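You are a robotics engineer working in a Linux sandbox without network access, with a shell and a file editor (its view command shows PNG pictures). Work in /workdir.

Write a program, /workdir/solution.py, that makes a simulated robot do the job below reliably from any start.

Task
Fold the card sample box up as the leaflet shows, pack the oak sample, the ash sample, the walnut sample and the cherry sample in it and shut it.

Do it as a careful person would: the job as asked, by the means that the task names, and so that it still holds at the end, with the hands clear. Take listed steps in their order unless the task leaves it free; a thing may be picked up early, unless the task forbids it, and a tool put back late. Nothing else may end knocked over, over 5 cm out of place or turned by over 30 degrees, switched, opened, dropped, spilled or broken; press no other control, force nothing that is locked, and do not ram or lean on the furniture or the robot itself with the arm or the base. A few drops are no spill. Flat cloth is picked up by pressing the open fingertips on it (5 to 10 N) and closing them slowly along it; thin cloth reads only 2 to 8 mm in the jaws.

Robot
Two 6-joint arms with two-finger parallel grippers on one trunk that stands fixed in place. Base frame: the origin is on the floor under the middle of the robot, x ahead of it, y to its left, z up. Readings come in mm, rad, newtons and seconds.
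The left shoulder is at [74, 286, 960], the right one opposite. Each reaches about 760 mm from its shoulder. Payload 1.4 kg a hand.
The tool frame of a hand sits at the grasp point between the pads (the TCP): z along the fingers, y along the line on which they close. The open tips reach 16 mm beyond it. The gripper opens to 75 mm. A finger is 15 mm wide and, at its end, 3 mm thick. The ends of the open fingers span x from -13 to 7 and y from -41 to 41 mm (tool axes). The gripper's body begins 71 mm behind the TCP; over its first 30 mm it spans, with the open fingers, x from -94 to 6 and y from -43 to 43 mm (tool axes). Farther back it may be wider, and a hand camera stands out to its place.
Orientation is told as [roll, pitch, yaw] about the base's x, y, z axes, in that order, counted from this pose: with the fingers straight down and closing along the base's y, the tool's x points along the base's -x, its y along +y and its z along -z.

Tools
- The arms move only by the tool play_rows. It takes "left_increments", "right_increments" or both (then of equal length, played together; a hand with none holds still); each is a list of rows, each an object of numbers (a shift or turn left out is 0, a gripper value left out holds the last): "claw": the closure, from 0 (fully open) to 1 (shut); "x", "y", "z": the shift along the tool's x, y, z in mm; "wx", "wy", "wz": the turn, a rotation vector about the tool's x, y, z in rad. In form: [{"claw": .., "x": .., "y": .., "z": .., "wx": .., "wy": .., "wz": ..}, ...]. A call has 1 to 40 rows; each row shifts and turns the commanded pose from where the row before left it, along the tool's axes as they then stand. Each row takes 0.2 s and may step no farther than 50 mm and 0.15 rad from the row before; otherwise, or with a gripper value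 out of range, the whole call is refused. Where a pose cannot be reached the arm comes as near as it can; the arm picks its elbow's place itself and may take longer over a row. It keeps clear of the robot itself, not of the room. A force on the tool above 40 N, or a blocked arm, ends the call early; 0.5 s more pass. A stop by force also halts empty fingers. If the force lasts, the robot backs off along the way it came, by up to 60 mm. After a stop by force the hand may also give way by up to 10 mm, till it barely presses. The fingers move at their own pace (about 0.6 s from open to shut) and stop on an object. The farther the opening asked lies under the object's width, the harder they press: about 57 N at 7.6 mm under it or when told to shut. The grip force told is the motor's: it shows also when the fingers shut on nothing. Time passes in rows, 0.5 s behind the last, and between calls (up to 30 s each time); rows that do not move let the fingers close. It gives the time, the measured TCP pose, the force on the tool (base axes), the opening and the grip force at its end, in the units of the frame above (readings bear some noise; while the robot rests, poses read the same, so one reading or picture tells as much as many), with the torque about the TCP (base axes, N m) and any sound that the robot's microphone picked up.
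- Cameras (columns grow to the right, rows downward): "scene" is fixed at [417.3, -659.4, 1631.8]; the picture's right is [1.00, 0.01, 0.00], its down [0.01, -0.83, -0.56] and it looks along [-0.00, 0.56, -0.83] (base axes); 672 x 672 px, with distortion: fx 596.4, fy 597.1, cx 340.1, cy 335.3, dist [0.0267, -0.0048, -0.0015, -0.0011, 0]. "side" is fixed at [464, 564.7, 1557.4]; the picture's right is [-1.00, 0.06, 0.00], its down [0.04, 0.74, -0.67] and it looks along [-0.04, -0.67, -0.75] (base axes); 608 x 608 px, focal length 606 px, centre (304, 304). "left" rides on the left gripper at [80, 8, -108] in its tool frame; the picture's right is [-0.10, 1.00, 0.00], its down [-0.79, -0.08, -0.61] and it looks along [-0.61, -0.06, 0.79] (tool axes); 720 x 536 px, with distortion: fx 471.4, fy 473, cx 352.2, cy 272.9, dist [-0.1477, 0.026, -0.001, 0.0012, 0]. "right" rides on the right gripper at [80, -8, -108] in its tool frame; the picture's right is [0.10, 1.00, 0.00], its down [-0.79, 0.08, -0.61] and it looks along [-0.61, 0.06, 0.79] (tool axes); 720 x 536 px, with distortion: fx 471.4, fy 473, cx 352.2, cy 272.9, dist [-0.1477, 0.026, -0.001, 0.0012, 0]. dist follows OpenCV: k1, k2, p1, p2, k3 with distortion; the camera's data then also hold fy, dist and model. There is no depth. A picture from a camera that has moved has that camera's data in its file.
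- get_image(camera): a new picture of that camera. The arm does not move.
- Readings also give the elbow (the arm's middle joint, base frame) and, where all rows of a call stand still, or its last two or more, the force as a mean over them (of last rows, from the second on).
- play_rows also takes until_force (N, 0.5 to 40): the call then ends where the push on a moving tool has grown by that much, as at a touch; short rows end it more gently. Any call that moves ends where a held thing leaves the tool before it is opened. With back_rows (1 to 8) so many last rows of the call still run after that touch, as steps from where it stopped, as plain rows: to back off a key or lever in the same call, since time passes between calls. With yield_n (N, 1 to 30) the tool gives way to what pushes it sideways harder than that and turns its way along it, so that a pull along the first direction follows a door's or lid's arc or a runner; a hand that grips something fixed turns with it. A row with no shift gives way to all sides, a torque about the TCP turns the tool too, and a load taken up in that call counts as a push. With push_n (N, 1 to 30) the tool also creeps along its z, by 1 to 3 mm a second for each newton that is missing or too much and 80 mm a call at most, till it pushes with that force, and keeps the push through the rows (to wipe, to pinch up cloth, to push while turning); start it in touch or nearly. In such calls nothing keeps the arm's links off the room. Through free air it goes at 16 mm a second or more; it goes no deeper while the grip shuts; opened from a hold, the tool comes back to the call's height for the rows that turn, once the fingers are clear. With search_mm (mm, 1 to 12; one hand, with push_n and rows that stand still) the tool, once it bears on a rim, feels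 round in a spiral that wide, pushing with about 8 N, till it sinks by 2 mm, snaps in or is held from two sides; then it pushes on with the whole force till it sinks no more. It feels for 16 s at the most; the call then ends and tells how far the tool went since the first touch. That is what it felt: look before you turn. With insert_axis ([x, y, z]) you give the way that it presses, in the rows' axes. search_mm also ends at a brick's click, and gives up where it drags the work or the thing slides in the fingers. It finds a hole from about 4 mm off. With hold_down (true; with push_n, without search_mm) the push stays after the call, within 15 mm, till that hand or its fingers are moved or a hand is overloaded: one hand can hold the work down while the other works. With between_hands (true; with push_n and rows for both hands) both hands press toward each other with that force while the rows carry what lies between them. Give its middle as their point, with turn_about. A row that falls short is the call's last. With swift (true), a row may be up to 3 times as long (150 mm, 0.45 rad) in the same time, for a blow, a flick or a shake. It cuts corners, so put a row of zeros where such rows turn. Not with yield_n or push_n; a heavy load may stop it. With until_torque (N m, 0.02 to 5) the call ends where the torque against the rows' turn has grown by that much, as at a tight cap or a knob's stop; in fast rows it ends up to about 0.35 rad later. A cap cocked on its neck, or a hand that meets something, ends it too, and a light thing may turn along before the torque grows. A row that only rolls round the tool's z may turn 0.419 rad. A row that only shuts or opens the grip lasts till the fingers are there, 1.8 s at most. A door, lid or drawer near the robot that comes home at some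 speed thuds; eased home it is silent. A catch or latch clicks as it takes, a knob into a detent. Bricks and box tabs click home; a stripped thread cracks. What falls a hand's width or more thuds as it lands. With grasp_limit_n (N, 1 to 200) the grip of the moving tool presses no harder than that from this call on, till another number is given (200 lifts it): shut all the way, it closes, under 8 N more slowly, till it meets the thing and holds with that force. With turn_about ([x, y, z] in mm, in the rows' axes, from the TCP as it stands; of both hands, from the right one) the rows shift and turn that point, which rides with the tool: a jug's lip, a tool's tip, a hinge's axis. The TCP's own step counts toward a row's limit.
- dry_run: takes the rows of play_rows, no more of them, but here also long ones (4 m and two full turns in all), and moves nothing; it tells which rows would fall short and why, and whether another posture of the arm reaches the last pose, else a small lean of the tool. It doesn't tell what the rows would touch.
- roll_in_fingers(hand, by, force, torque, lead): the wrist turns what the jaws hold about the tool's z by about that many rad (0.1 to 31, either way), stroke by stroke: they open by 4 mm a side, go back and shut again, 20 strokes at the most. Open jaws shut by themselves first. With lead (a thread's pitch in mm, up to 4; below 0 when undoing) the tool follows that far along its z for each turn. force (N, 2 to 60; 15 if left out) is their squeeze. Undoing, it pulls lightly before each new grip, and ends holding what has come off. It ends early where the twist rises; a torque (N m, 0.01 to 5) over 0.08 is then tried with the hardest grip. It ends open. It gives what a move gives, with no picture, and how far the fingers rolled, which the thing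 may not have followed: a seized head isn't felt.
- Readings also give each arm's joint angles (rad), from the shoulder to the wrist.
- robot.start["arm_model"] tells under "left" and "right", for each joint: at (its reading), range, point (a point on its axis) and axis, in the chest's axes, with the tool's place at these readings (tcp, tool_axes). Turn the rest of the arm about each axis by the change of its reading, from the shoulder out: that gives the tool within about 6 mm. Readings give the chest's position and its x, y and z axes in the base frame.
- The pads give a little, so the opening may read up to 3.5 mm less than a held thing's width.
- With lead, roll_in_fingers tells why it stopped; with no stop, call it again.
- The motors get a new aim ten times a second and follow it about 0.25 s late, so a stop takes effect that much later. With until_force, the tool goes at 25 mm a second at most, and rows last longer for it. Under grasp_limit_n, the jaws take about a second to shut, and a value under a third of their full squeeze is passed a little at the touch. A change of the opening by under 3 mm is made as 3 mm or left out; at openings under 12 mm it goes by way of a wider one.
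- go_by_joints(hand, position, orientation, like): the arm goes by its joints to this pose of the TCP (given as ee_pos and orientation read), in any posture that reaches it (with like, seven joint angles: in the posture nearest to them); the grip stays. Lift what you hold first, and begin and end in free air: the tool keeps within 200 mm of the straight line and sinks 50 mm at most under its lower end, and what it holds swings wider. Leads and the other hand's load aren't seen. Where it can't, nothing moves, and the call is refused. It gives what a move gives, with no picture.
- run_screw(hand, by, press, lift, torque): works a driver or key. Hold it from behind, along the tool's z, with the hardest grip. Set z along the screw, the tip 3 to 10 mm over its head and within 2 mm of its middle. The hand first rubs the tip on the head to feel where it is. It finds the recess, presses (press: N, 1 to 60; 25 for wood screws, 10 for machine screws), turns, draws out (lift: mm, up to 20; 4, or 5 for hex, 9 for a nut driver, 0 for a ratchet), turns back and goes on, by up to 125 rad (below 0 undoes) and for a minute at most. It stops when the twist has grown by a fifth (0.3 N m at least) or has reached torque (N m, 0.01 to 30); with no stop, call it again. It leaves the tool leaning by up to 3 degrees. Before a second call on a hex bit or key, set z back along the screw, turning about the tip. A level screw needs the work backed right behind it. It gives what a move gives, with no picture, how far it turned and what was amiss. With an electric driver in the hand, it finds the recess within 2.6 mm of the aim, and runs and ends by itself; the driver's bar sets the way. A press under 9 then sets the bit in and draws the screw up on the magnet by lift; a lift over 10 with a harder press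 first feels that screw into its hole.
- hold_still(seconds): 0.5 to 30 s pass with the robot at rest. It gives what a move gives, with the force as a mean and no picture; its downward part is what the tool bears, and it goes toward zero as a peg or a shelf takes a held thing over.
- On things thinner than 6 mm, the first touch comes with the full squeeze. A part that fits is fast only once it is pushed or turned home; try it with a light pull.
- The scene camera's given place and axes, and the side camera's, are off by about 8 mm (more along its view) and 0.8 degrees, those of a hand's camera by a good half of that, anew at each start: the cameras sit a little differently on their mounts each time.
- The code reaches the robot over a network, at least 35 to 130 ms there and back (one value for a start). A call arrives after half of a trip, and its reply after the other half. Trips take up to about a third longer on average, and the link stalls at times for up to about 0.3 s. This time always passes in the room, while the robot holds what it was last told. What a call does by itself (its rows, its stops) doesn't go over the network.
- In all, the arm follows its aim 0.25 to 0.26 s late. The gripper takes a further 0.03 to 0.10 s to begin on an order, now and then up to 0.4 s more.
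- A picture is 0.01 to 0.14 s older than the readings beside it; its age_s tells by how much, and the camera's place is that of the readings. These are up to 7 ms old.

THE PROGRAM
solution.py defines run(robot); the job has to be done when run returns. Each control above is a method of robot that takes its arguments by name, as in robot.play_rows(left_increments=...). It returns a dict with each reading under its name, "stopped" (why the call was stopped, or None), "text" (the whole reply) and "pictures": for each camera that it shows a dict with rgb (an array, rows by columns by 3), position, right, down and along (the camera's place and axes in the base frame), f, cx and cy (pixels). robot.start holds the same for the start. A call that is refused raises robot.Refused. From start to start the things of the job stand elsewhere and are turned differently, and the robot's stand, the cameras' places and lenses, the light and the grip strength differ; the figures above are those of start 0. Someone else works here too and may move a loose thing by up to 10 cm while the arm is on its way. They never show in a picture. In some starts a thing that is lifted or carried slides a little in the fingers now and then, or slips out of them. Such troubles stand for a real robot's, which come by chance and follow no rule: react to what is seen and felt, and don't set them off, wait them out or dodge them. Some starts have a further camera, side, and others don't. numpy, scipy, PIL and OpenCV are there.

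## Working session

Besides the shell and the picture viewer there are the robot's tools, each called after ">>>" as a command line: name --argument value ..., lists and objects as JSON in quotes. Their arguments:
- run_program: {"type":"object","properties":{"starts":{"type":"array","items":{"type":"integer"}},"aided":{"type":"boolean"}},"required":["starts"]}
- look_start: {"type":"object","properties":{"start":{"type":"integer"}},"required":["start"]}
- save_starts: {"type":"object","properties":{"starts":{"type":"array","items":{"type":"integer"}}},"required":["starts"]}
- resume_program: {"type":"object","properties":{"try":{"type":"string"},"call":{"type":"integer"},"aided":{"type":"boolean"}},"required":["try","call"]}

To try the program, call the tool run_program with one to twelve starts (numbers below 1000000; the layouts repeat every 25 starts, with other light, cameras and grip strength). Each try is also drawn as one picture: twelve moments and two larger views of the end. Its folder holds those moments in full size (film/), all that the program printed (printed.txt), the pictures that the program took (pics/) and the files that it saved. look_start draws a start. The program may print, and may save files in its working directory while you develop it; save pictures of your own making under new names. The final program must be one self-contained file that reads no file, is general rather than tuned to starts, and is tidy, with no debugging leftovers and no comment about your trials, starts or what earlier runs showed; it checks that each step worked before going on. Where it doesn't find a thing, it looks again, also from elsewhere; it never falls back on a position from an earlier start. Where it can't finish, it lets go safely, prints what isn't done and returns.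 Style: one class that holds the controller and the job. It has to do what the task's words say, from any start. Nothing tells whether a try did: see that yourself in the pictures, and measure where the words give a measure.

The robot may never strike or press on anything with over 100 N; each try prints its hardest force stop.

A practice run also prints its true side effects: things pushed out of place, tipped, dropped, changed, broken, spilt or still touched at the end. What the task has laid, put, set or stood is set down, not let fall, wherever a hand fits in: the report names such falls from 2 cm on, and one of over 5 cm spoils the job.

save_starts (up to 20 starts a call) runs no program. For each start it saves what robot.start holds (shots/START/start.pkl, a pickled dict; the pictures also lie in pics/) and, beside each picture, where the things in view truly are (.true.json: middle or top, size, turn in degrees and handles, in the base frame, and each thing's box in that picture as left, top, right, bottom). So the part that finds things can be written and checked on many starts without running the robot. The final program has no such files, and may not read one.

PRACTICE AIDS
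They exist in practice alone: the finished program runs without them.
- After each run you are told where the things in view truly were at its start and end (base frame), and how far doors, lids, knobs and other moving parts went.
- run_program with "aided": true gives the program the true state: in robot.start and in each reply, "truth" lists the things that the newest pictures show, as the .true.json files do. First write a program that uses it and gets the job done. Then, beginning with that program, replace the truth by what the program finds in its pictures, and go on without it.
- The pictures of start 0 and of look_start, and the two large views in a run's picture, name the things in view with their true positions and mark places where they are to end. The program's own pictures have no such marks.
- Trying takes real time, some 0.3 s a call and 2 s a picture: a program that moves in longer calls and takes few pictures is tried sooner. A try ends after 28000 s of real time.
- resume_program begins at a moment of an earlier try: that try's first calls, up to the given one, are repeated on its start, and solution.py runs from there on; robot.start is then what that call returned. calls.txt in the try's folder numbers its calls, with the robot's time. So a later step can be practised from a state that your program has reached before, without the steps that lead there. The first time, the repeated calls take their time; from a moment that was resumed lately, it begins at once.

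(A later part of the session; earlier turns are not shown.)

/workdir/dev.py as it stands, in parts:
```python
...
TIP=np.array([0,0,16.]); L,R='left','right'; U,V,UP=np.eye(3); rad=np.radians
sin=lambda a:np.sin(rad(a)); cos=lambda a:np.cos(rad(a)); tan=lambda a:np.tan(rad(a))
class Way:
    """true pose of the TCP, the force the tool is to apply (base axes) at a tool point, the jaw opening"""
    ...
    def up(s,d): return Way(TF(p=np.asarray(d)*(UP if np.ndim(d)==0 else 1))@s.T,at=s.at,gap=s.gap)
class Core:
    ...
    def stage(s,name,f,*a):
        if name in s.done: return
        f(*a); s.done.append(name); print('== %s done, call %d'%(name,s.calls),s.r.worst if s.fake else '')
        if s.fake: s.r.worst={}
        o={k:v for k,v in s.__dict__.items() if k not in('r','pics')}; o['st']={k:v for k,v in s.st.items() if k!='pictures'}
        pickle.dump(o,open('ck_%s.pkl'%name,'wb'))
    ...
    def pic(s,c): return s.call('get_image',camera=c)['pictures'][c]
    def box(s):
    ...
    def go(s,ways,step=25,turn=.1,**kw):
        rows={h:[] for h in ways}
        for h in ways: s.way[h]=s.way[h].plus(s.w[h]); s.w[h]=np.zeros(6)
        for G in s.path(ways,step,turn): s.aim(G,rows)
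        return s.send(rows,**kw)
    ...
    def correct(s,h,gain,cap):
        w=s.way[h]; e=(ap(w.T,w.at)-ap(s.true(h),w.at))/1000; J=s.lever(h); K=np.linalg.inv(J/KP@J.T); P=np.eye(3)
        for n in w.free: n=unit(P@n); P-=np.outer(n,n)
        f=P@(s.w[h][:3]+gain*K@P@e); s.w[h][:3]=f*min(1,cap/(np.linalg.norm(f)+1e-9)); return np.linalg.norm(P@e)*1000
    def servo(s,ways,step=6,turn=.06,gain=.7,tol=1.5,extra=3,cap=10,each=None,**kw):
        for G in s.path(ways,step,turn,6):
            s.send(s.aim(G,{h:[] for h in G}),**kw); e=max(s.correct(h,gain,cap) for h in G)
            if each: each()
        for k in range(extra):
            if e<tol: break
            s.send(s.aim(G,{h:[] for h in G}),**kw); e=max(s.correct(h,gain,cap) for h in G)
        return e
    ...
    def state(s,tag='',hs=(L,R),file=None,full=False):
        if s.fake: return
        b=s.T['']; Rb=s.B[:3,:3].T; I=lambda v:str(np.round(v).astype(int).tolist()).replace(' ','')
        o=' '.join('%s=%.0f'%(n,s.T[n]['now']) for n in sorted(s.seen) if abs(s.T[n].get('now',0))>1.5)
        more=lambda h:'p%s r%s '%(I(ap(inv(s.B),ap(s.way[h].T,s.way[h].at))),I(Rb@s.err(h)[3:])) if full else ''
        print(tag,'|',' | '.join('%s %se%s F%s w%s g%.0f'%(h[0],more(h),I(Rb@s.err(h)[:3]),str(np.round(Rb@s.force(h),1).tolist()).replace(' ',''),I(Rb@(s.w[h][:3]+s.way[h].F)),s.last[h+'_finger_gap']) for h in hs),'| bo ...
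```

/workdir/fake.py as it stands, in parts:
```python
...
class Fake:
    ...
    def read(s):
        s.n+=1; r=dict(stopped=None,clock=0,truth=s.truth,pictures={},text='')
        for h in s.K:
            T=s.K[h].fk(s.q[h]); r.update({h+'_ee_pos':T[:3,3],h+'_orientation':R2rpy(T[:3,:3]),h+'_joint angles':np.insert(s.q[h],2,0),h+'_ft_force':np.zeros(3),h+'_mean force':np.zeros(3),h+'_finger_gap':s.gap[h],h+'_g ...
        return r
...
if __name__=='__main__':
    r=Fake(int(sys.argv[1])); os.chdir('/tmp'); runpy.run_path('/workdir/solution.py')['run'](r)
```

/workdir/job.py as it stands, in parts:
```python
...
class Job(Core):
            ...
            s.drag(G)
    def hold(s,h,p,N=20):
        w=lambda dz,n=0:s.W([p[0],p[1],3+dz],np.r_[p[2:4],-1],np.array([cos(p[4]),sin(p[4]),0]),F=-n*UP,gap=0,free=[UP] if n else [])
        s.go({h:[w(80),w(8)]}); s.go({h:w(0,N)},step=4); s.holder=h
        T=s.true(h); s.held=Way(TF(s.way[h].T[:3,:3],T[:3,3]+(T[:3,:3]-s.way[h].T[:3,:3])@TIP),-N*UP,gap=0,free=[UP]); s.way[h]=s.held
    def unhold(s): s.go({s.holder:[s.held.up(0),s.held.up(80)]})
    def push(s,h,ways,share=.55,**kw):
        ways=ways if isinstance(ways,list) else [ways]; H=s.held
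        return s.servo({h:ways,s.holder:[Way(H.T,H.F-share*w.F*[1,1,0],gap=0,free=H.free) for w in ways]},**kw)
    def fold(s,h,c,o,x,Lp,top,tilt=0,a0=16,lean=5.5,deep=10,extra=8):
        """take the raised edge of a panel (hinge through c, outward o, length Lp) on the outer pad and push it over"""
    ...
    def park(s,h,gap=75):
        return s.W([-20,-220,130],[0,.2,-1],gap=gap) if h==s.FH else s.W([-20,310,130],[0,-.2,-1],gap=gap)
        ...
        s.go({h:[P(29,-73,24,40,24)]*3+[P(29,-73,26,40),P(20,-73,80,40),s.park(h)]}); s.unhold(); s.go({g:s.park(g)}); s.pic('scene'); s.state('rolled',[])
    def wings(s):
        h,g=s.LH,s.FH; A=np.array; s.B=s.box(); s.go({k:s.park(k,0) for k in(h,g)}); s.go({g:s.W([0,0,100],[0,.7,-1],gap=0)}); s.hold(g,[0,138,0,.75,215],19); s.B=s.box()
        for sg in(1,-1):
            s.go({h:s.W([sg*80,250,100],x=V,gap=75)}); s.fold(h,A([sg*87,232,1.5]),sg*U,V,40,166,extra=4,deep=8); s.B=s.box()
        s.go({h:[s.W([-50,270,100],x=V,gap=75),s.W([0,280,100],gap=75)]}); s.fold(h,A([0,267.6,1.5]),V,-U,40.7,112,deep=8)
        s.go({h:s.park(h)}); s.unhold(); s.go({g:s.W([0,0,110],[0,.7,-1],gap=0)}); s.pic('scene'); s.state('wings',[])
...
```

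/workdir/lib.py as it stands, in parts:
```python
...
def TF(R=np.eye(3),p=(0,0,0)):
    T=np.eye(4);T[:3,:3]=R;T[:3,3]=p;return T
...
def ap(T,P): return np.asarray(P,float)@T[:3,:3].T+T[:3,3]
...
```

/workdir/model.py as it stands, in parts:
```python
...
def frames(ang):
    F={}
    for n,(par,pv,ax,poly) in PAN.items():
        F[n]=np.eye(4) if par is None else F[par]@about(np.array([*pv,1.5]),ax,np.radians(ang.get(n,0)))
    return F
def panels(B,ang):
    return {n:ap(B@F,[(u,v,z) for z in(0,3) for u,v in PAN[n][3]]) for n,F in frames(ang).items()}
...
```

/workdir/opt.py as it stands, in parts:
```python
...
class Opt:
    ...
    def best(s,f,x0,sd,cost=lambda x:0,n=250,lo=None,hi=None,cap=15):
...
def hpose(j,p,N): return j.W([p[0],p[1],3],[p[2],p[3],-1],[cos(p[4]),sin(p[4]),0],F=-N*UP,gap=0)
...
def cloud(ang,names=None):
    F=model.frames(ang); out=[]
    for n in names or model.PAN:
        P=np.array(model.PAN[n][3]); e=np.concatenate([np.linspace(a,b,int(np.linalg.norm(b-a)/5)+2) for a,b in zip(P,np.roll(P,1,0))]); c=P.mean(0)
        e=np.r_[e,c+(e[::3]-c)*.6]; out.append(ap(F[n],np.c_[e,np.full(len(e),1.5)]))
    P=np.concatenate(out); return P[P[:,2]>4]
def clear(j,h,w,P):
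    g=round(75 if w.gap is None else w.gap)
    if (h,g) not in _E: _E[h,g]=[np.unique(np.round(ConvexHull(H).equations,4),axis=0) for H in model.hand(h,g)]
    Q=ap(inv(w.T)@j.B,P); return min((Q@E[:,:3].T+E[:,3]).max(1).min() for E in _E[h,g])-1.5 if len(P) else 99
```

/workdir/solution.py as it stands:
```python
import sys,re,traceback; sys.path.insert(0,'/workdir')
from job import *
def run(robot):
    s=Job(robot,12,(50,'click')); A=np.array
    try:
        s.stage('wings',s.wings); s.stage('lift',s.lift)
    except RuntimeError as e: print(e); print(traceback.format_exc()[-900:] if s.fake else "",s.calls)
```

```bash
cd /workdir; cat opt.py; cat o1.py
```

```text
"""offline pose optimiser: sphere model of both arms"""
from job import *
import model,fake
from scipy.spatial.distance import cdist
from scipy.optimize import minimize
def _sph(H,r):
    lo,hi=H.min(0),H.max(0); from scipy.spatial import ConvexHull
    E=ConvexHull(H).equations; g=np.stack(np.meshgrid(*[np.linspace(a,b,max(5,int((b-a)/4))) for a,b in zip(lo,hi)]),-1).reshape(-1,3)
    d=-(g@E[:,:3].T+E[:,3]).max(1); g=g[d>0]; d=d[d>0]; out=[]; left=np.ones(len(g),bool)
    while left.any():
        i=np.argmax(np.where(left,d,-1)); out.append(np.r_[g[i],d[i]+2]); left&=np.linalg.norm(g-g[i],axis=1)>d[i]+r
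    return np.array(out).reshape(-1,4)
_C={}
def spheres(K,q,h,gap):
    gap=75 if gap>30 else 0
    if (h,gap) not in _C: _C[h,gap]=np.concatenate([_sph(H,9) for H in model.hand(h,gap)])
    T,P,A=K.chain(q); S=_C[h,gap].copy(); S[:,:3]=ap(T,S[:,:3]); o=A[4]*np.sign(A[4]@(P[4]-ap(T,[-44,0,-167])))
    seg=lambda a,b,r,n:np.c_[np.linspace(a,b,n),np.full(n,r)]; d=unit(P[3]-P[2]); f=rv(A[2]*np.arctan2(60,245))@d; e=P[2]+.45*(P[3]-245*f-P[2])
    return np.r_[S,seg(P[4]+o*10,P[4]+o*42,36,3),seg(P[4]+o*12,P[3]+o*52,26,3),seg(P[3]-A[3]*15,P[3]+A[3]*15,40,2),seg(e,P[3],33,9),seg(P[2]-A[2]*20,P[2]+A[2]*20,44,2)]
def gapof(A,B): return (cdist(A[:,:3],B[:,:3])-A[:,3:]-B[:,3]).min()
class Opt:
    def __init__(s,B=(392,-115,0)):
        s.j=j=Job(fake.Fake(12),12); j.B=TF(rv([0,0,rad(B[2])]),[B[0],B[1],740]); s.seed={}; j.maxlean=1
    def pose(s,h,w,k=0):
        j=s.j; K=j.kin[h]
        try: q,tau=j.solve(h,w,s.seed.get((h,k),K.at))
        except RuntimeError:
            try: q,tau=j.solve(h,w,K.at)
            except RuntimeError as e: return None
        s.seed[h,k]=q; qc=q+tau/KP; g=75 if w.gap is None else w.gap; D=spheres(K,q+j.X[h][:6],h,g); C=spheres(K,qc,h,g)
        lim=np.minimum(np.minimum(q,qc)-K.rng[:,0],K.rng[:,1]-np.maximum(q,qc)); c=C[:-11]
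        plate=(np.hypot(np.maximum(c[:,0]-140,0),np.maximum(c[:,2]-830,0))-c[:,3]).min()
        return D,C,{h[0]+' lim%d'%(lim.argmin()+1):lim.min()*200-24,h[0]+' plate':plate-38,h[0]+' torque':(.27-abs(tau/KP).max())*300}
    def score(s,ways,cache=None):
        P={h:[s.pose(h,w,k) for k,w in enumerate(ws)] for h,ws in ways.items()}; P.update(cache or {})
        if any(p is None for ps in P.values() for p in ps): return {'unreach':-200}
        m={}
        for ps in P.values():
            for p in ps:
                for k,v in p[2].items(): m[k]=min(m.get(k,1e9),v)
        if len(P)==2:
            n=max(map(len,P.values())); G=lambda h,k:P[h][min(k,len(P[h])-1)]
            m['arms']=min(gapof(G(L,k)[0],G(R,k)[0]) for k in range(n))-24; m['cmd']=min(gapof(G(L,k)[1],G(R,k)[1]) for k in range(n))-30
        return m
    def best(s,f,x0,sd,cost=lambda x:0,n=250,lo=None,hi=None,cap=15):
        rng=np.random.default_rng(0); x=np.array(x0,float); sd=np.array(sd,float)
        def val(x): w=f(x); ex=w.pop('box',{}); m=dict(s.score(w),**ex); v=np.minimum(list(m.values()),cap); return v.min()+.03*v.mean()-cost(x),m
        b,m=val(x)
        for i in range(n):
            y=x+sd*rng.normal(size=len(x))*(rng.random(len(x))<.5)*(1-.8*i/n)
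            if lo is not None: y=np.clip(y,lo,hi)
            v,mm=val(y)
            if v>b: b,m,x=v,mm,y
        print(np.round(x,2).tolist(),{k:round(v) for k,v in m.items() if v<25}); return x
def hpose(j,p,N): return j.W([p[0],p[1],3],[p[2],p[3],-1],[cos(p[4]),sin(p[4]),0],F=-N*UP,gap=0)
from scipy.spatial import ConvexHull
_E={}
def cloud(ang,names=None):
    F=model.frames(ang); out=[]
    for n in names or model.PAN:
        P=np.array(model.PAN[n][3]); e=np.concatenate([np.linspace(a,b,int(np.linalg.norm(b-a)/5)+2) for a,b in zip(P,np.roll(P,1,0))]); c=P.mean(0)
        e=np.r_[e,c+(e[::3]-c)*.6]; out.append(ap(F[n],np.c_[e,np.full(len(e),1.5)]))
    P=np.concatenate(out); return P[P[:,2]>4]
def clear(j,h,w,P):
    g=round(75 if w.gap is None else w.gap)
    if (h,g) not in _E: _E[h,g]=[np.unique(np.round(ConvexHull(H).equations,4),axis=0) for H in model.hand(h,g)]
    Q=ap(inv(w.T)@j.B,P); return min((Q@E[:,:3].T+E[:,3]).max(1).min() for E in _E[h,g])-1.5 if len(P) else 99
from opt import *
O=Opt((380,-113,3)); j=O.j
def pusher(c,o,x,Lp,top,tilt,lean=5.5):
    W=[]
    for a in (12,50,90,120,top):
        r,t=o*cos(a)+UP*sin(a),UP*cos(a)-o*sin(a); k=np.interp(a,[20,90],[tilt/3,tilt]); z=-UP*cos(lean)-o*sin(lean)
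        W.append(j.W(c+(Lp-10*(a>40))*r,z*cos(k)-x*sin(k),x*cos(k)+z*sin(k),-5*o if a<60 else (4 if a<130 else 10)*t,75,o))
    return W
for sg,xs in((1,1),(-1,-1)):
    P=np.concatenate([cloud({'rs':153}),cloud({'rs':87})]) if sg>0 else np.r_[cloud({'rs':87,'ls':153}),cloud({'rs':90})]
    for x0 in([-sg*40,45,.2,-.6,200,-30,22],[0,45,.15,-.7,150,-30,22]):
      O.best(lambda p:{L:[hpose(j,p,19)],'box':{'box':2*(clear(j,L,hpose(j,p,19),P)-6)},R:pusher(np.array([sg*91.6,p[5],1.5]),sg*U,xs*V,47.8,153,-xs*p[6])},x0,[20,10,.1,.1,30,10,6],lambda p:.1*(p[1]-p[5]),500,[-75,0,-1,-1,0,-55,0],[75,62,1,1,360,55,30])
```

```bash
cd /workdir; cat > o3.py <<'E'
from opt import *
O=Opt((391,-107,4)); j=O.j
def pusher(c,o,x,Lp,top,tilt,lean=5.5):
    W=[]
    for a in (12,50,90,120,top):
        r,t=o*cos(a)+UP*sin(a),UP*cos(a)-o*sin(a); k=np.interp(a,[20,90],[tilt/3,tilt]); z=-UP*cos(lean)-o*sin(lean)
        W.append(j.W(c+(Lp-8*(a>40))*r,z*cos(k)-x*sin(k),x*cos(k)+z*sin(k),-5*o if a<60 else 4*t,75,o))
    return W
T=dict(ls=90,rs=90,lfe=90,rfe=90,lbe=82,rbe=82,fw=90,wt=90,iw=90)
P=np.r_[cloud(dict(T,llw=166,rlw=166)),cloud(dict(T,llw=95,rlw=95))]
for x0 in ([0,100,0,.7,170,232,10,10],[0,100,0.3,.5,140,232,0,0]):
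  O.best(lambda p:{R:[hpose(j,p,19)],'box':{'box':2*(clear(j,R,hpose(j,p,19),P)-6)},L:pusher(np.array([87,p[5],1.5]),U,V,40,166,-p[6])+pusher(np.array([-87,p[5],1.5]),-U,V,40,166,-p[7])+pusher(np.array([0,267.6,1.5]),V,-U,40,112,0)},x0,[15,10,.1,.1,30,5,6,6],lambda p:.1*(p[5]-p[1]),400,[-40,85,-1,-1,0,195,-25,-25],[40,160,1,1,360,232,25,25])
E
python3 o3.py
```

```text
[-0.6, 103.27, 0.31, 0.99, 110.95, 213.3, 7.02, -2.96] {'r torque': 12, 'arms': 8, 'cmd': 9, 'box': 7}
[-4.75, 92.76, 0.3, 0.76, 183.65, 202.84, -24.22, -19.95] {'arms': 20, 'box': 15}
```

```bash
cd /workdir; python3 - <<'E'
s=open('job.py').read()
s=s.replace("[0,138,0,.75,215],19","[-5,95,.3,.76,184],19").replace("s.fold(h,A([sg*87,232,1.5]),sg*U,V,40,166,extra=4,deep=8)","s.fold(h,A([sg*87,212,1.5]),sg*U,V,40,166,20,extra=4,deep=8)").replace("s.W([sg*80,250,100],x=V,gap=75)","s.W([sg*80,230,100],[0,-.2,-1],x=V,gap=75)").replace("s.W([-50,270,100],x=V,gap=75)","s.W([-50,270,100],[0,-.2,-1],x=V,gap=75)")
open('job.py','w').write(s)
E
python3 fake.py 12
```

```text
resume at call 422
== wings done, call 496 {}
== lift done, call 536 {}
```

>>> resume_program --try "050_start12" --call 422 --aided true

```text
start 12: the program ran to its end; ended at 697 s after 135 calls; force stops 0; side effects: none; picture: runs/051_start12/film.png
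truly, at the start (base frame, mm): card sample box middle [445.0, -132.0, 741.0], turned 14.0 degrees; oak sample middle [467.0, -399.0, 748.0], turned -169.0 degrees; card sample box inside top [445.0, -130.0, 743.0], turned 14.0 degrees; ash sample middle [367.0, -400.0, 748.0], turned 130.0 degrees; walnut sample middle [411.0, 349.0, 748.0], turned 45.0 degrees; cherry sample middle [485.0, 234.0, 748.0], turned 20.0 degrees; card sample box left side middle [333.0, -160.0, 741.0], turned to 0.0 degrees (shut 90.0, open 0.0); card sample box left front ear middle [358.0, -259.0, 741.0], turned to -0.0 degrees (shut 90.0, open 0.0); card sample box front wall middle [470.0, -229.0, 741.0], turned to -0.0 degrees (shut 90.0, open 0.0); card sample box left lid wing middle [294.0, 36.0, 741.0], turned to 0.0 degrees (shut 90.0, open 0.0); card sample box left back ear middle [308.0, -63.0, 741.0], turned to 0.0 degrees (shut 90.0, open 0.0); card sample box wall top middle [477.0, -256.0, 741.0], turned to -0.0 degrees (shut 90.0, open 0.0); card sample box inner wall middle [483.0, -282.0, 741.0], turned to 0.0 degrees (shut 90.0, open 0.0); card sample box lid middle [397.0, 59.0, 741.0], turned to 0.0 degrees (shut 90.0, open 0.0); card sample box back wall middle [420.0, -34.0, 741.0], turned to -0.0 degrees (shut 90.0, open 0.0); card sample box lid flap middle [374.0, 147.0, 741.0], turned to 0.0 degrees (shut 90.0, open 0.0)
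truly, at the end (base frame, mm): card sample box middle [370.0, -125.0, 741.0], turned -6.0 degrees; oak sample middle [467.0, -399.0, 748.0], turned -169.0 degrees; card sample box inside top [370.0, -124.0, 743.0], turned -6.0 degrees; ash sample middle [367.0, -400.0, 748.0], turned 130.0 degrees; walnut sample middle [411.0, 349.0, 748.0], turned 45.0 degrees; cherry sample middle [485.0, 234.0, 748.0], turned 20.0 degrees; card sample box lid flap middle [396.0, 133.0, 835.0], turned to 6.4 degrees (shut 90.0, open 0.0); card sample box wall top middle [363.0, -199.0, 790.0], turned to 89.2 degrees (shut 90.0, open 0.0); card sample box front wall middle [362.0, -202.0, 766.0], turned to 89.4 degrees (shut 90.0, open 0.0); card sample box left front ear middle [300.0, -192.0, 766.0], turned to 89.6 degrees (shut 90.0, open 0.0); card sample box right front ear middle [425.0, -205.0, 766.0], turned to 89.6 degrees (shut 90.0, open 0.0); card sample box lid middle [388.0, 58.0, 784.0], turned to 28.6 degrees (shut 90.0, open 0.0); card sample box left side middle [279.0, -116.0, 766.0], turned to 89.3 degrees (shut 90.0, open 0.0); card sample box left lid wing middle [291.0, 62.0, 798.0], turned to 56.1 degrees (shut 90.0, open 0.0); card sample box right lid wing middle [479.0, 42.0, 800.0], turned to 75.5 degrees (shut 90.0, open 0.0); card sample box right side middle [461.0, -135.0, 766.0], turned to 89.1 degrees (shut 90.0, open 0.0)
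truly, parts that move: card sample box left side turns from 90 (shut) to 0 (open) degrees: 0 at the start, 0 to 89.3 on the way, 89.3 at the end; card sample box left front ear turns from 90 (shut) to 0 (open) degrees: -0 at the start, -0 to 90.5 on the way, 89.6 at the end; card sample box front wall turns from 90 (shut) to 0 (open) degrees: -0 at the start, -0 to 90.7 on the way, 89.4 at the end; card sample box left lid wing turns from 90 (shut) to 0 (open) degrees: 0 at the start, 0 to 100.7 on the way, 56.1 at the end; card sample box left back ear turns from 90 (shut) to 0 (open) degrees: 0 at the start, 0 to 82.9 on the way, 82.3 at the end; card sample box wall top turns from 90 (shut) to 0 (open) degrees: -0 at the start, -0 to 90.8 on the way, 89.2 at the end; card sample box inner wall turns from 90 (shut) to 0 (open) degrees: 0 at the start, 0 to 127.7 on the way, 89.9 at the end; card sample box lid turns from 90 (shut) to 0 (open) degrees: 0 at the start, -1.5 to 82.9 on the way, 28.6 at the end
 bent | l e[-1,-4,0] F[-7.6,-2.0,-6.8] w[-7,-2,-5] g75 | r e[-3,0,3] F[-1.3,-0.4,-18.3] w[0,1,-19] g0 | box [3,3,1] 11  iw=90 lbe=83 lff=17 llw=20 ls=89 rbe=81 rlw=150 rs=89
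 free |  | box [3,3,1] 11  iw=90 lbe=83 lff=17 llw=20 ls=89 rbe=81 rlw=76 rs=89
 bent | l e[15,6,-4] F[3.5,-3.6,-2.1] w[3,-3,-1] g75 | r e[7,-6,3] F[-3.0,2.0,-19.4] w[-2,2,-19] g0 | box [-13,-7,1] -5  iw=90 lbe=83 lff=17 llw=87 ls=89 rbe=81 rlw=76 rs=89
 free |  | box [-13,-7,1] -5  iw=90 lbe=83 llw=56 ls=89 rbe=81 rlw=76 rs=89 wt=89
 bent | l e[-1,-1,0] F[1.6,-4.9,-2.5] w[2,-5,-1] g75 | r e[5,-2,3] F[-8.2,8.5,-17.8] w[-7,9,-19] g0 | box [-2,0,1] -6  iw=90 l=2 lbe=83 lff=114 llw=56 ls=89 rbe=81 rlw=76 rs=89
 free |  | box [-15,8,1] -6  iw=90 lbe=83 lff=62 llw=56 ls=89 rbe=81 rlw=76 rs=89
wings |  | box [-14,8,2] -6  fw=89 iw=90 lbe=83 lfe=90 lff=62 ls=89 rbe=81 rfe=90 rs=89 wt=89
== wings done, call 514 
  | l e[-4,1,-4] F[1.0,-0.4,1.4] w[1,-1,-4] g3 | box [0,-11,2] -6  fw=89 iw=90 lfe=90 lff=62 ls=89 rbe=81 rfe=90 rs=89 wt=89
  | l e[1,-1,0] F[1.3,-3.2,4.1] w[1,-4,-1] g3 | box [3,-30,2] -6  fw=89 iw=90 l=10 lbe=82 lfe=90 lff=39 ls=89 rbe=81 rfe=90 rs=89 wt=89
  | l e[0,-1,3] F[0.9,-3.3,2.3] w[1,-4,-1] g3 | box [4,-49,1] -6  bw=24 fw=89 iw=90 lbe=82 lfe=90 lff=5 ls=89 rbe=82 rfe=90 rs=89 wt=89
  | l e[0,0,-2] F[1.1,-1.1,2.6] w[1,-1,1] g3 | box [4,-50,1] -6  bw=18 fw=89 iw=90 l=83 lbe=82 lff=-43 ls=89 rbe=82 rfe=90 rs=89 wt=89
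lifted |  | box [2,-22,1] -6  fw=89 iw=90 l=29 lfe=90 lff=6 llw=56 ls=89 rfe=90 rlw=76 wt=89
== lift done, call 557
```

```bash
cd /workdir; cat > tr.py <<'E'
import sys,glob,re
d=sorted(glob.glob('/workdir/runs/*'))[-1]; a,b=int(sys.argv[1]),int(sys.argv[2]); hs=sys.argv[3]; keys=sys.argv[4].split(','); st=int(sys.argv[5]) if len(sys.argv)>5 else 1
for l in open(d+'/trace.txt'):
    p=l.strip().split(' | ')
    if not p[0].isdigit() or not a<=int(p[0])<=b or (int(p[0])-a)%st: continue
    t=p[3].split(); print(p[0],*[re.sub(r' r\[.*?\]','',x) for x in p[1:3] if x[0] in hs],t[1],t[2],*[x for x in t[3:] if x.split('=')[0] in keys or '=' not in x])
E
python3 tr.py 427 456 lr rlw,l,bw 2; echo;  python3 tr.py 459 484 lr llw,l,bw 2; echo; python3 tr.py 517 550 lr lff,l,bw 2
```

```text
427 l p[80,230,100] e[-3,5,0] F[0.2,-0.8,-1.3] w[0,0,0] g75 r p[-8,91,2] e[0,1,1] F[-0.2,2.1,-22.1] w[0,0,-19] g0 [0,0,1] 4 rlw=16
429 l p[134,212,7] e[-3,7,1] F[0.5,-0.8,-3.1] w[0,0,0] g75 r p[-8,91,2] e[0,1,1] F[-0.2,2.3,-22.4] w[0,0,-19] g0 [0,0,1] 4 rlw=16
431 l p[133,212,3] e[0,3,-1] F[0.3,-1.5,-3.3] w[0,-1,-1] g75 r p[-8,91,2] e[0,1,1] F[-0.2,2.3,-22.4] w[0,0,-19] g0 [0,0,1] 4 rlw=16
433 l p[133,212,3] e[-1,0,-2] F[-0.3,-1.6,-1.5] w[0,-1,0] g75 r p[-8,91,2] e[0,1,1] F[-0.2,2.4,-22.6] w[0,0,-19] g0 [0,0,1] 4 rlw=16
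435 l p[124,212,9] e[-1,-2,0] F[-4.3,-1.4,-2.0] w[-5,-1,1] g75 r p[-8,91,2] e[4,0,4] F[1.4,-1.5,-18.6] w[2,0,-19] g0 [0,0,1] 5 rlw=26
437 l p[118,212,19] e[1,-2,-2] F[-4.0,-0.8,-0.4] w[-4,-1,1] g75 r p[-8,91,2] e[4,-1,4] F[-0.2,-2.2,-18.1] w[1,-1,-19] g0 [0,0,1] 5 l=2 rlw=35
439 l p[110,212,26] e[0,1,-1] F[-3.8,-0.9,1.4] w[-4,0,2] g75 r p[-8,91,2] e[2,-1,4] F[-1.6,-2.3,-18.2] w[0,-1,-19] g0 [2,1,1] 7 l=8 rlw=39
441 l p[99,212,32] e[1,1,2] F[-3.9,-1.4,1.3] w[-4,-1,2] g75 r p[-8,91,2] e[-1,-1,3] F[-1.7,-2.0,-18.1] w[0,0,-19] g0 [2,2,1] 9 l=10 rlw=51
443 l p[88,212,34] e[0,2,2] F[-3.6,-2.0,0.2] w[-4,-1,1] g75 r p[-8,91,2] e[-1,-1,3] F[-1.4,-1.7,-18.1] w[0,0,-19] g0 [2,2,1] 9 l=6 rlw=71
445 l p[79,212,32] e[-1,3,0] F[-3.3,-3.2,-2.2] w[-3,-2,-1] g75 r p[-8,91,2] e[-2,-1,3] F[-1.4,-1.7,-17.9] w[0,0,-19] g0 [2,2,1] 9 rlw=85
447 l p[70,212,29] e[3,2,1] F[-3.5,-3.8,-2.9] w[-3,-3,-2] g75 r p[-8,91,2] e[0,0,3] F[-1.5,-1.2,-18.2] w[0,0,-19] g0 [2,2,1] 9 rlw=94
449 l p[63,212,23] e[8,-1,3] F[-4.5,-3.8,-2.5] w[-3,-3,-3] g75 r p[-8,91,2] e[1,0,4] F[-1.7,-1.0,-18.2] w[0,0,-19] g0 [2,2,1] 9 rlw=99
451 l p[58,212,15] e[11,-4,6] F[-4.0,-4.3,-8.2] w[-3,-3,-5] g75 r p[-8,91,2] e[-2,0,3] F[-2.1,-1.8,-17.3] w[-1,0,-19] g0 [2,2,1] 9 rlw=107
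453 l p[56,212,11] e[15,-6,5] F[-6.1,-3.4,-8.5] w[-5,-3,-6] g75 r p[-8,91,2] e[-1,0,3] F[-1.9,-1.2,-17.7] w[-1,1,-19] g0 [2,2,1] 9 rlw=104
455 l p[56,212,11] e[-1,-4,0] F[-7.6,-2.0,-6.8] w[-7,-2,-5] g75 r p[-8,91,2] e[-3,0,3] F[-1.3,-0.4,-18.3] w[0,1,-19] g0 [3,3,1] 11 rlw=150

459 l p[-134,212,7] e[-2,7,-1] F[0.2,-0.7,-7.7] w[0,0,0] g75 r p[-2,89,2] e[-3,0,3] F[-1.3,-0.3,-18.3] w[0,1,-19] g0 [-1,0,1] 11 llw=20
461 l p[-133,212,3] e[0,3,-2] F[0.0,-1.3,-3.6] w[0,-1,1] g75 r p[-2,89,2] e[-3,0,3] F[-1.3,-0.3,-18.3] w[0,1,-19] g0 [-1,0,1] 11 llw=20
463 l p[-133,212,3] e[1,1,-2] F[-0.4,-1.5,-0.4] w[0,-1,4] g75 r p[-2,89,2] e[-3,0,3] F[-1.3,-0.3,-18.3] w[0,1,-19] g0 [-1,0,1] 11 llw=20
465 l p[-124,212,9] e[8,-3,6] F[2.4,-1.8,-0.5] w[4,-1,6] g75 r p[-2,89,2] e[-4,1,3] F[-4.4,-0.8,-17.5] w[-3,1,-19] g0 [-1,0,1] 11 l=4 llw=33
467 l p[-118,212,19] e[3,-5,0] F[1.8,-2.0,-2.9] w[2,-2,1] g75 r p[-2,89,2] e[-4,1,3] F[-2.9,-0.8,-17.7] w[-2,1,-19] g0 [-1,0,1] 11 l=7 llw=35
469 l p[-110,212,26] e[-5,-4,0] F[2.3,-1.0,-2.1] w[1,-1,1] g75 r p[-2,89,2] e[-2,2,4] F[-1.0,-0.5,-18.6] w[0,1,-19] g0 [-1,0,1] 11 l=6 llw=39
471 l p[-99,212,32] e[-4,2,0] F[3.3,-0.6,-0.1] w[3,0,1] g75 r p[-2,89,2] e[1,0,4] F[-0.8,-0.5,-19.1] w[0,0,-19] g0 [-2,-1,1] 8 l=6 llw=47
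473 l p[-88,212,34] e[-5,5,-1] F[4.1,-1.6,-0.2] w[3,0,1] g75 r p[-2,89,2] e[2,0,4] F[-1.4,-0.8,-18.6] w[0,0,-19] g0 [-3,-1,1] 7 l=3 llw=57
475 l p[-79,212,32] e[-5,7,-1] F[4.4,-2.3,-1.4] w[4,-1,-1] g75 r p[-2,89,2] e[3,0,4] F[-1.7,-0.6,-18.9] w[-1,0,-19] g0 [-3,-1,1] 7 llw=73
477 l p[-70,212,29] e[1,3,0] F[4.7,-4.8,-7.8] w[4,-3,-5] g75 r p[-2,89,2] e[1,0,4] F[-2.0,-1.3,-18.0] w[-1,0,-19] g0 [-3,-1,1] 7 llw=96
479 l p[-63,212,23] e[-6,1,-1] F[4.8,-3.5,-3.7] w[4,-3,-5] g75 r p[-2,89,2] e[1,-1,3] F[-2.1,-1.0,-18.6] w[-1,0,-19] g0 [-3,-1,1] 7 llw=98
481 l p[-58,212,15] e[-11,0,-1] F[6.3,-2.9,-5.1] w[4,-3,-5] g75 r p[-2,89,2] e[3,0,4] F[-1.7,-0.6,-18.6] w[-1,0,-19] g0 [-3,-1,1] 7 llw=100
483 l p[-56,212,11] e[-13,0,0] F[9.1,-2.5,-8.4] w[7,-2,-7] g75 r p[-2,89,2] e[0,0,3] F[-2.2,-1.4,-17.7] w[-1,0,-19] g0 [-3,-1,1] 6 llw=101

517 l p[0,292,6] e[-3,7,5] F[0.9,-1.9,-0.3] w[0,0,0] g51 r p[6,-29,16] e[0,0,0] F[0.2,1.6,-16.7] w[0,0,-12] g0 [0,0,2] -6 lff=62
519 l p[0,292,-4] e[-3,0,9] F[1.5,-2.8,-5.4] w[1,-2,-4] g17 r p[6,-29,16] e[0,1,-1] F[0.2,1.4,-16.5] w[0,0,-12] g0 [0,0,2] -6 lff=21
521 l p[0,292,-9] e[-3,0,13] F[2.4,-5.0,-13.8] w[1,-3,-9] g16 r p[6,-29,16] e[0,1,-1] F[0.2,1.3,-16.4] w[0,0,-12] g0 [0,0,2] -6 lff=20
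523 l p[0,292,-9] e[-3,0,13] F[2.3,-4.7,-14.1] w[1,-3,-9] g16 r p[6,-29,16] e[0,1,-1] F[0.2,1.3,-16.4] w[0,0,-12] g0 [0,0,2] -6 lff=20
525 l p[0,277,7] e[-3,1,9] F[1.2,-2.8,-4.4] w[1,-2,-5] g9 r p[6,-29,16] e[0,-9,-6] F[0.1,1.0,-6.1] w[0,2,-12] g0 [0,-9,3] -6 1 lff=41
527 l p[0,266,28] e[-4,1,-4] F[1.0,-0.4,1.4] w[1,-1,-5] g3 r p[6,-29,16] e[2,-2,-7] F[-0.3,1.6,-2.8] w[0,5,-12] g0 [0,-11,2] -6 lff=62
529 l p[0,256,49] e[-1,7,-5] F[1.3,-2.0,3.7] w[1,-2,-2] g3 r p[6,-29,16] e[-1,-3,-11] F[-0.4,1.2,-2.0] w[0,5,-12] g0 [1,-14,2] -6 l=3 lff=56
531 l p[0,246,71] e[0,6,-3] F[1.4,-3.9,4.0] w[1,-3,-1] g3 r p[6,-29,16] e[-1,-3,-11] F[-0.3,1.1,-1.9] w[0,5,-12] g0 [2,-21,2] -6 l=8 lff=46
533 l p[0,234,92] e[0,0,-1] F[1.1,-2.5,5.2] w[1,-4,-1] g3 r p[6,-29,16] e[-1,-3,-11] F[-0.2,1.3,-2.4] w[0,5,-12] g0 [3,-33,2] -6 l=11 lff=36
535 l p[0,221,111] e[1,0,-1] F[0.9,-2.6,5.3] w[1,-4,0] g3 r p[6,-29,16] e[-1,-3,-11] F[-0.1,1.4,-2.5] w[0,5,-12] g0 [3,-38,2] -6 bw=17 lff=27
537 l p[0,205,126] e[-1,-1,-1] F[0.6,-1.5,5.6] w[1,-3,0] g3 r p[6,-29,16] e[-1,-3,-11] F[-0.0,1.4,-2.5] w[0,5,-12] g0 [4,-44,2] -6 bw=22 lff=21
539 l p[0,188,141] e[0,1,2] F[0.9,-2.5,3.6] w[1,-3,1] g3 r p[6,-29,16] e[-1,-3,-11] F[0.0,1.4,-2.6] w[0,5,-12] g0 [4,-47,2] -6 bw=25 lff=14
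541 l p[0,170,153] e[0,-1,3] F[0.9,-3.3,2.3] w[1,-4,0] g3 r p[6,-29,16] e[-1,-3,-12] F[0.1,1.3,-2.4] w[0,5,-12] g0 [4,-49,1] -6 bw=24 lff=5
543 l p[0,150,163] e[0,-4,3] F[0.8,-2.3,1.7] w[1,-4,-1] g3 r p[6,-29,16] e[-1,-3,-12] F[0.1,1.4,-2.4] w[0,5,-12] g0 [4,-50,1] -6 bw=18 lff=-7
545 l p[0,129,171] e[0,-3,-1] F[0.7,-1.5,1.2] w[1,-3,-2] g3 r p[6,-29,16] e[-1,-3,-12] F[0.2,1.4,-2.4] w[0,5,-12] g0 [4,-50,1] -6 bw=14 lff=-16
547 l p[0,107,176] e[0,0,-2] F[0.7,-1.1,1.4] w[1,-2,-1] g3 r p[6,-29,16] e[-1,-3,-12] F[0.2,1.4,-2.5] w[0,5,-12] g0 [4,-50,1] -6 bw=14 lff=-24
549 l p[0,85,178] e[0,-2,-1] F[1.4,-1.4,1.3] w[1,-1,0] g3 r p[6,-29,16] e[0,-3,-12] F[0.2,1.3,-2.4] w[0,5,-12] g0 [4,-50,1] -6 bw=16 lff=-34
```

View /workdir/runs/051_start12/film.png

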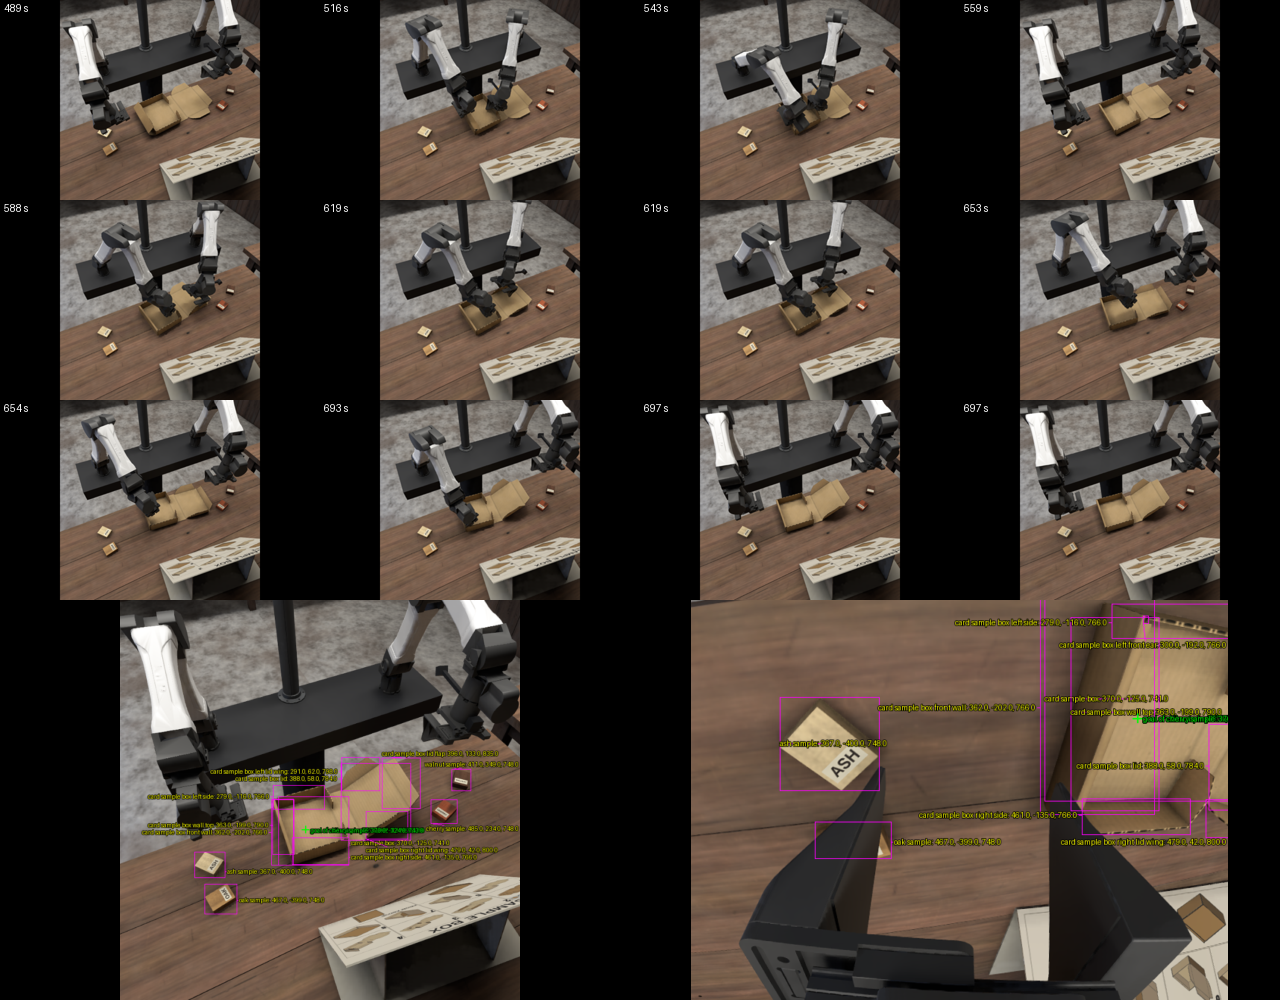

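```bash
cd /workdir
cat > o3.py <<'E'
from opt import *
O=Opt((388,-110,3)); j=O.j
def pusher(c,o,x,Lp,top,tilt,lean=5.5):
    W=[]
    for a in (12,50,90,120,top):
        r,t=o*cos(a)+UP*sin(a),UP*cos(a)-o*sin(a); k=np.interp(a,[20,90],[tilt/3,tilt]); z=-UP*cos(lean)-o*sin(lean)
        W.append(j.W(c+(Lp-8*(a>40))*r,z*cos(k)-x*sin(k),x*cos(k)+z*sin(k),-5*o if a<60 else 4*t,75,o))
    return W
T=dict(ls=90,rs=90,lfe=90,rfe=90,lbe=82,rbe=82,fw=90,wt=90,iw=90)
for sg in(1,-1):
  P=np.r_[cloud(dict(T,llw=166,rlw=95)),cloud(dict(T,llw=95,rlw=95))] if sg<0 else np.r_[cloud(dict(T,rlw=166)),cloud(dict(T,rlw=95))]
  for x0 in ([-sg*45,150,0.3,.7,170,232,-20],[-sg*45,150,0.1,.8,130,232,-20]):
    O.best(lambda p:{R:[hpose(j,p,19)],'box':{'box':2*(clear(j,R,hpose(j,p,19),P)-6)},L:pusher(np.array([sg*87,p[5],1.5]),sg*U,V,40,166,-p[6])},x0,[15,10,.1,.1,30,8,6],lambda p:.2*(p[5]-p[1]),500,[-70,132,-1,-1,0,185,-30],[70,230,1,1,360,236,30],cap=10)
E
python3 o3.py
```

```text
[-33.37, 147.13, 0.17, 0.4, 136.99, 235.75, -27.59] {'arms': 12, 'cmd': 8, 'box': 8}
[-35.39, 154.92, 0.13, 0.42, 131.5, 234.64, -29.02] {'arms': 8, 'cmd': 5, 'box': 5}
[49.69, 148.71, 0.3, 0.61, 190.15, 215.39, -30.0] {'arms': 10, 'cmd': 18, 'box': 12}
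[45.17, 175.0, 0.35, 0.71, 188.59, 235.07, -29.71] {'r torque': 23, 'arms': 10, 'cmd': 21, 'box': 14}
```

```bash
cd /workdir; python3 - <<'E'
s=open('dev.py').read()
s=s.replace("e=max(s.correct(h,gain,cap) for h in G)\n            if each","e=max(s.correct(h,gain,cap) for h in G if h!=skip)\n            if each").replace("e=max(s.correct(h,gain,cap) for h in G)\n        return e","e=max(s.correct(h,gain,cap) for h in G if h!=skip)\n        return e").replace("each=None,**kw","each=None,skip=None,**kw")
open('dev.py','w').write(s)
s=open('job.py').read()
s=s.replace("def push(s,h,ways,share=.55,**kw)","def push(s,h,ways,share=.8,**kw)").replace("free=H.free) for w in ways]},**kw)","free=H.free) for w in ways]},skip=s.holder,**kw)")
s=s.replace("s.go({h:[w(80),w(8)]}); s.go({h:w(0,N)},step=4); s.holder=h","s.go({h:[w(80),w(8)]}); s.go({h:w(0,N)},step=4); s.holder=h\n        if s.fake and ang: import opt; print('  holder clears',round(opt.clear(s,h,w(0),opt.cloud(ang))))").replace("def hold(s,h,p,N=20):","def hold(s,h,p,N=20,ang=None):")
a=s.index("    def wings(s):")
s=s[:a]+'''    TRAY=dict(ls=90,rs=90,lfe=90,rfe=90,lbe=82,rbe=82,fw=90,wt=90,iw=90)
    def wing(s,sg):
        h,g=s.LH,s.FH; s.B=s.box()
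        if sg>0: s.go({k:s.park(k,0) for k in(h,g)})
        s.go({g:s.W([0,40,100],[0,.5,-1],gap=0),h:s.W([sg*80,280,100],[0,-.3,-1],x=V,gap=75)})
        s.hold(g,[-33,147,.17,.4,137] if sg>0 else [45,172,.35,.71,189],21,s.TRAY); s.B=s.box()
        s.fold(h,np.array([sg*87,235,1.5]),sg*U,V,40,166,29,extra=4,deep=8); s.unhold()
    def flap(s):
        h,g=s.LH,s.FH; s.B=s.box(); s.go({g:s.W([0,20,100],[0,.5,-1],gap=0),h:[s.W([-50,290,100],[0,-.2,-1],x=V,gap=75),s.W([0,290,100],gap=75)]})
        s.hold(g,[0,20,.1,.3,180],17,s.TRAY); s.B=s.box(); s.fold(h,np.array([0,267.6,1.5]),V,-U,40.7,112,deep=8)
    def behind(s,ang,gap=0,F=0,off=0,l=35):
        """the front finger's back against the fold of the flap"""
        n=UP*sin(l)-V*cos(l); e=ap(frames(ang)['l'],[0,268.5,0]); w=s.W(e-off*n,-V*sin(l)-UP*cos(l),gap=gap)
        at=np.array([0,np.sign(w.T[:3,1]@s.B[:3,:3]@n)*(gap/2+5),1]); return Way(w.T@TF(p=TIP-at),s.B[:3,:3]@n*F,at,gap)
    def lift(s):
        h,g=s.LH,s.FH; s.B=s.box(); t=lambda:s.state(' ',[h])
        def P(a,gap,F=0,d=13):
            f=np.interp(a,[0,45],[62,45]); A=frames({'bw':a,'lff':f})['lff']; r=V*cos(a)+UP*sin(a)
            return s.W(ap(A,[0,267.6+d,1.5]),-A[:3,1],gap=gap,F=F*(1.5*r+np.cross(U,r)),free=[r] if F else [])
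        s.go({h:[P(0,26,0,75),P(0,26,0,50)]}); s.servo({h:P(0,26)},step=13); s.go({h:[P(0,0)]*4},grasp_limit_n=12); t()
        for A in([6,12],[20,28],[36,45]): s.push(h,[P(a,None,1) for a in A],step=14,extra=0,cap=4); t()
        s.go({h:[P(a,None) for a in(36,28,22)]+[P(22,26)]*3+[P(22,26,0,60)]}); t()
        P=lambda a,F=0,off=0:s.behind({'bw':a},0,F,off)
        s.go({h:[P(18,0,25).up(50),P(18,0,25)]},grasp_limit_n=200)
        for A in([18,30,40],[50,60,70],[80,88,93]): s.push(h,[P(a,.8) for a in A],step=18,extra=0,cap=4); t()
        s.pic('side'); s.go({h:[P(a,0,5) for a in(80,70,60,50,42)]+[P(42,0,25),P(42,0,25).up(60)]}); s.unhold(); s.go({g:s.park(g)}); s.pic('scene'); s.state('lifted',[])
'''
open('job.py','w').write(s)
s=open('solution.py').read()
s=s.replace("s.stage('wings',s.wings);","s.stage('farwing',s.wing,1); s.stage('nearwing',s.wing,-1); s.stage('flap',s.flap);")
open('solution.py','w').write(s)
E
python3 fake.py 12
```

```text
resume at call 422
  holder clears 10
== farwing done, call 450 {'arms': (17, (9, 15), 'call 426')}
  holder clears 11
== nearwing done, call 477 {}
  holder clears 17
== flap done, call 497 {}
== lift done, call 543 {}
```

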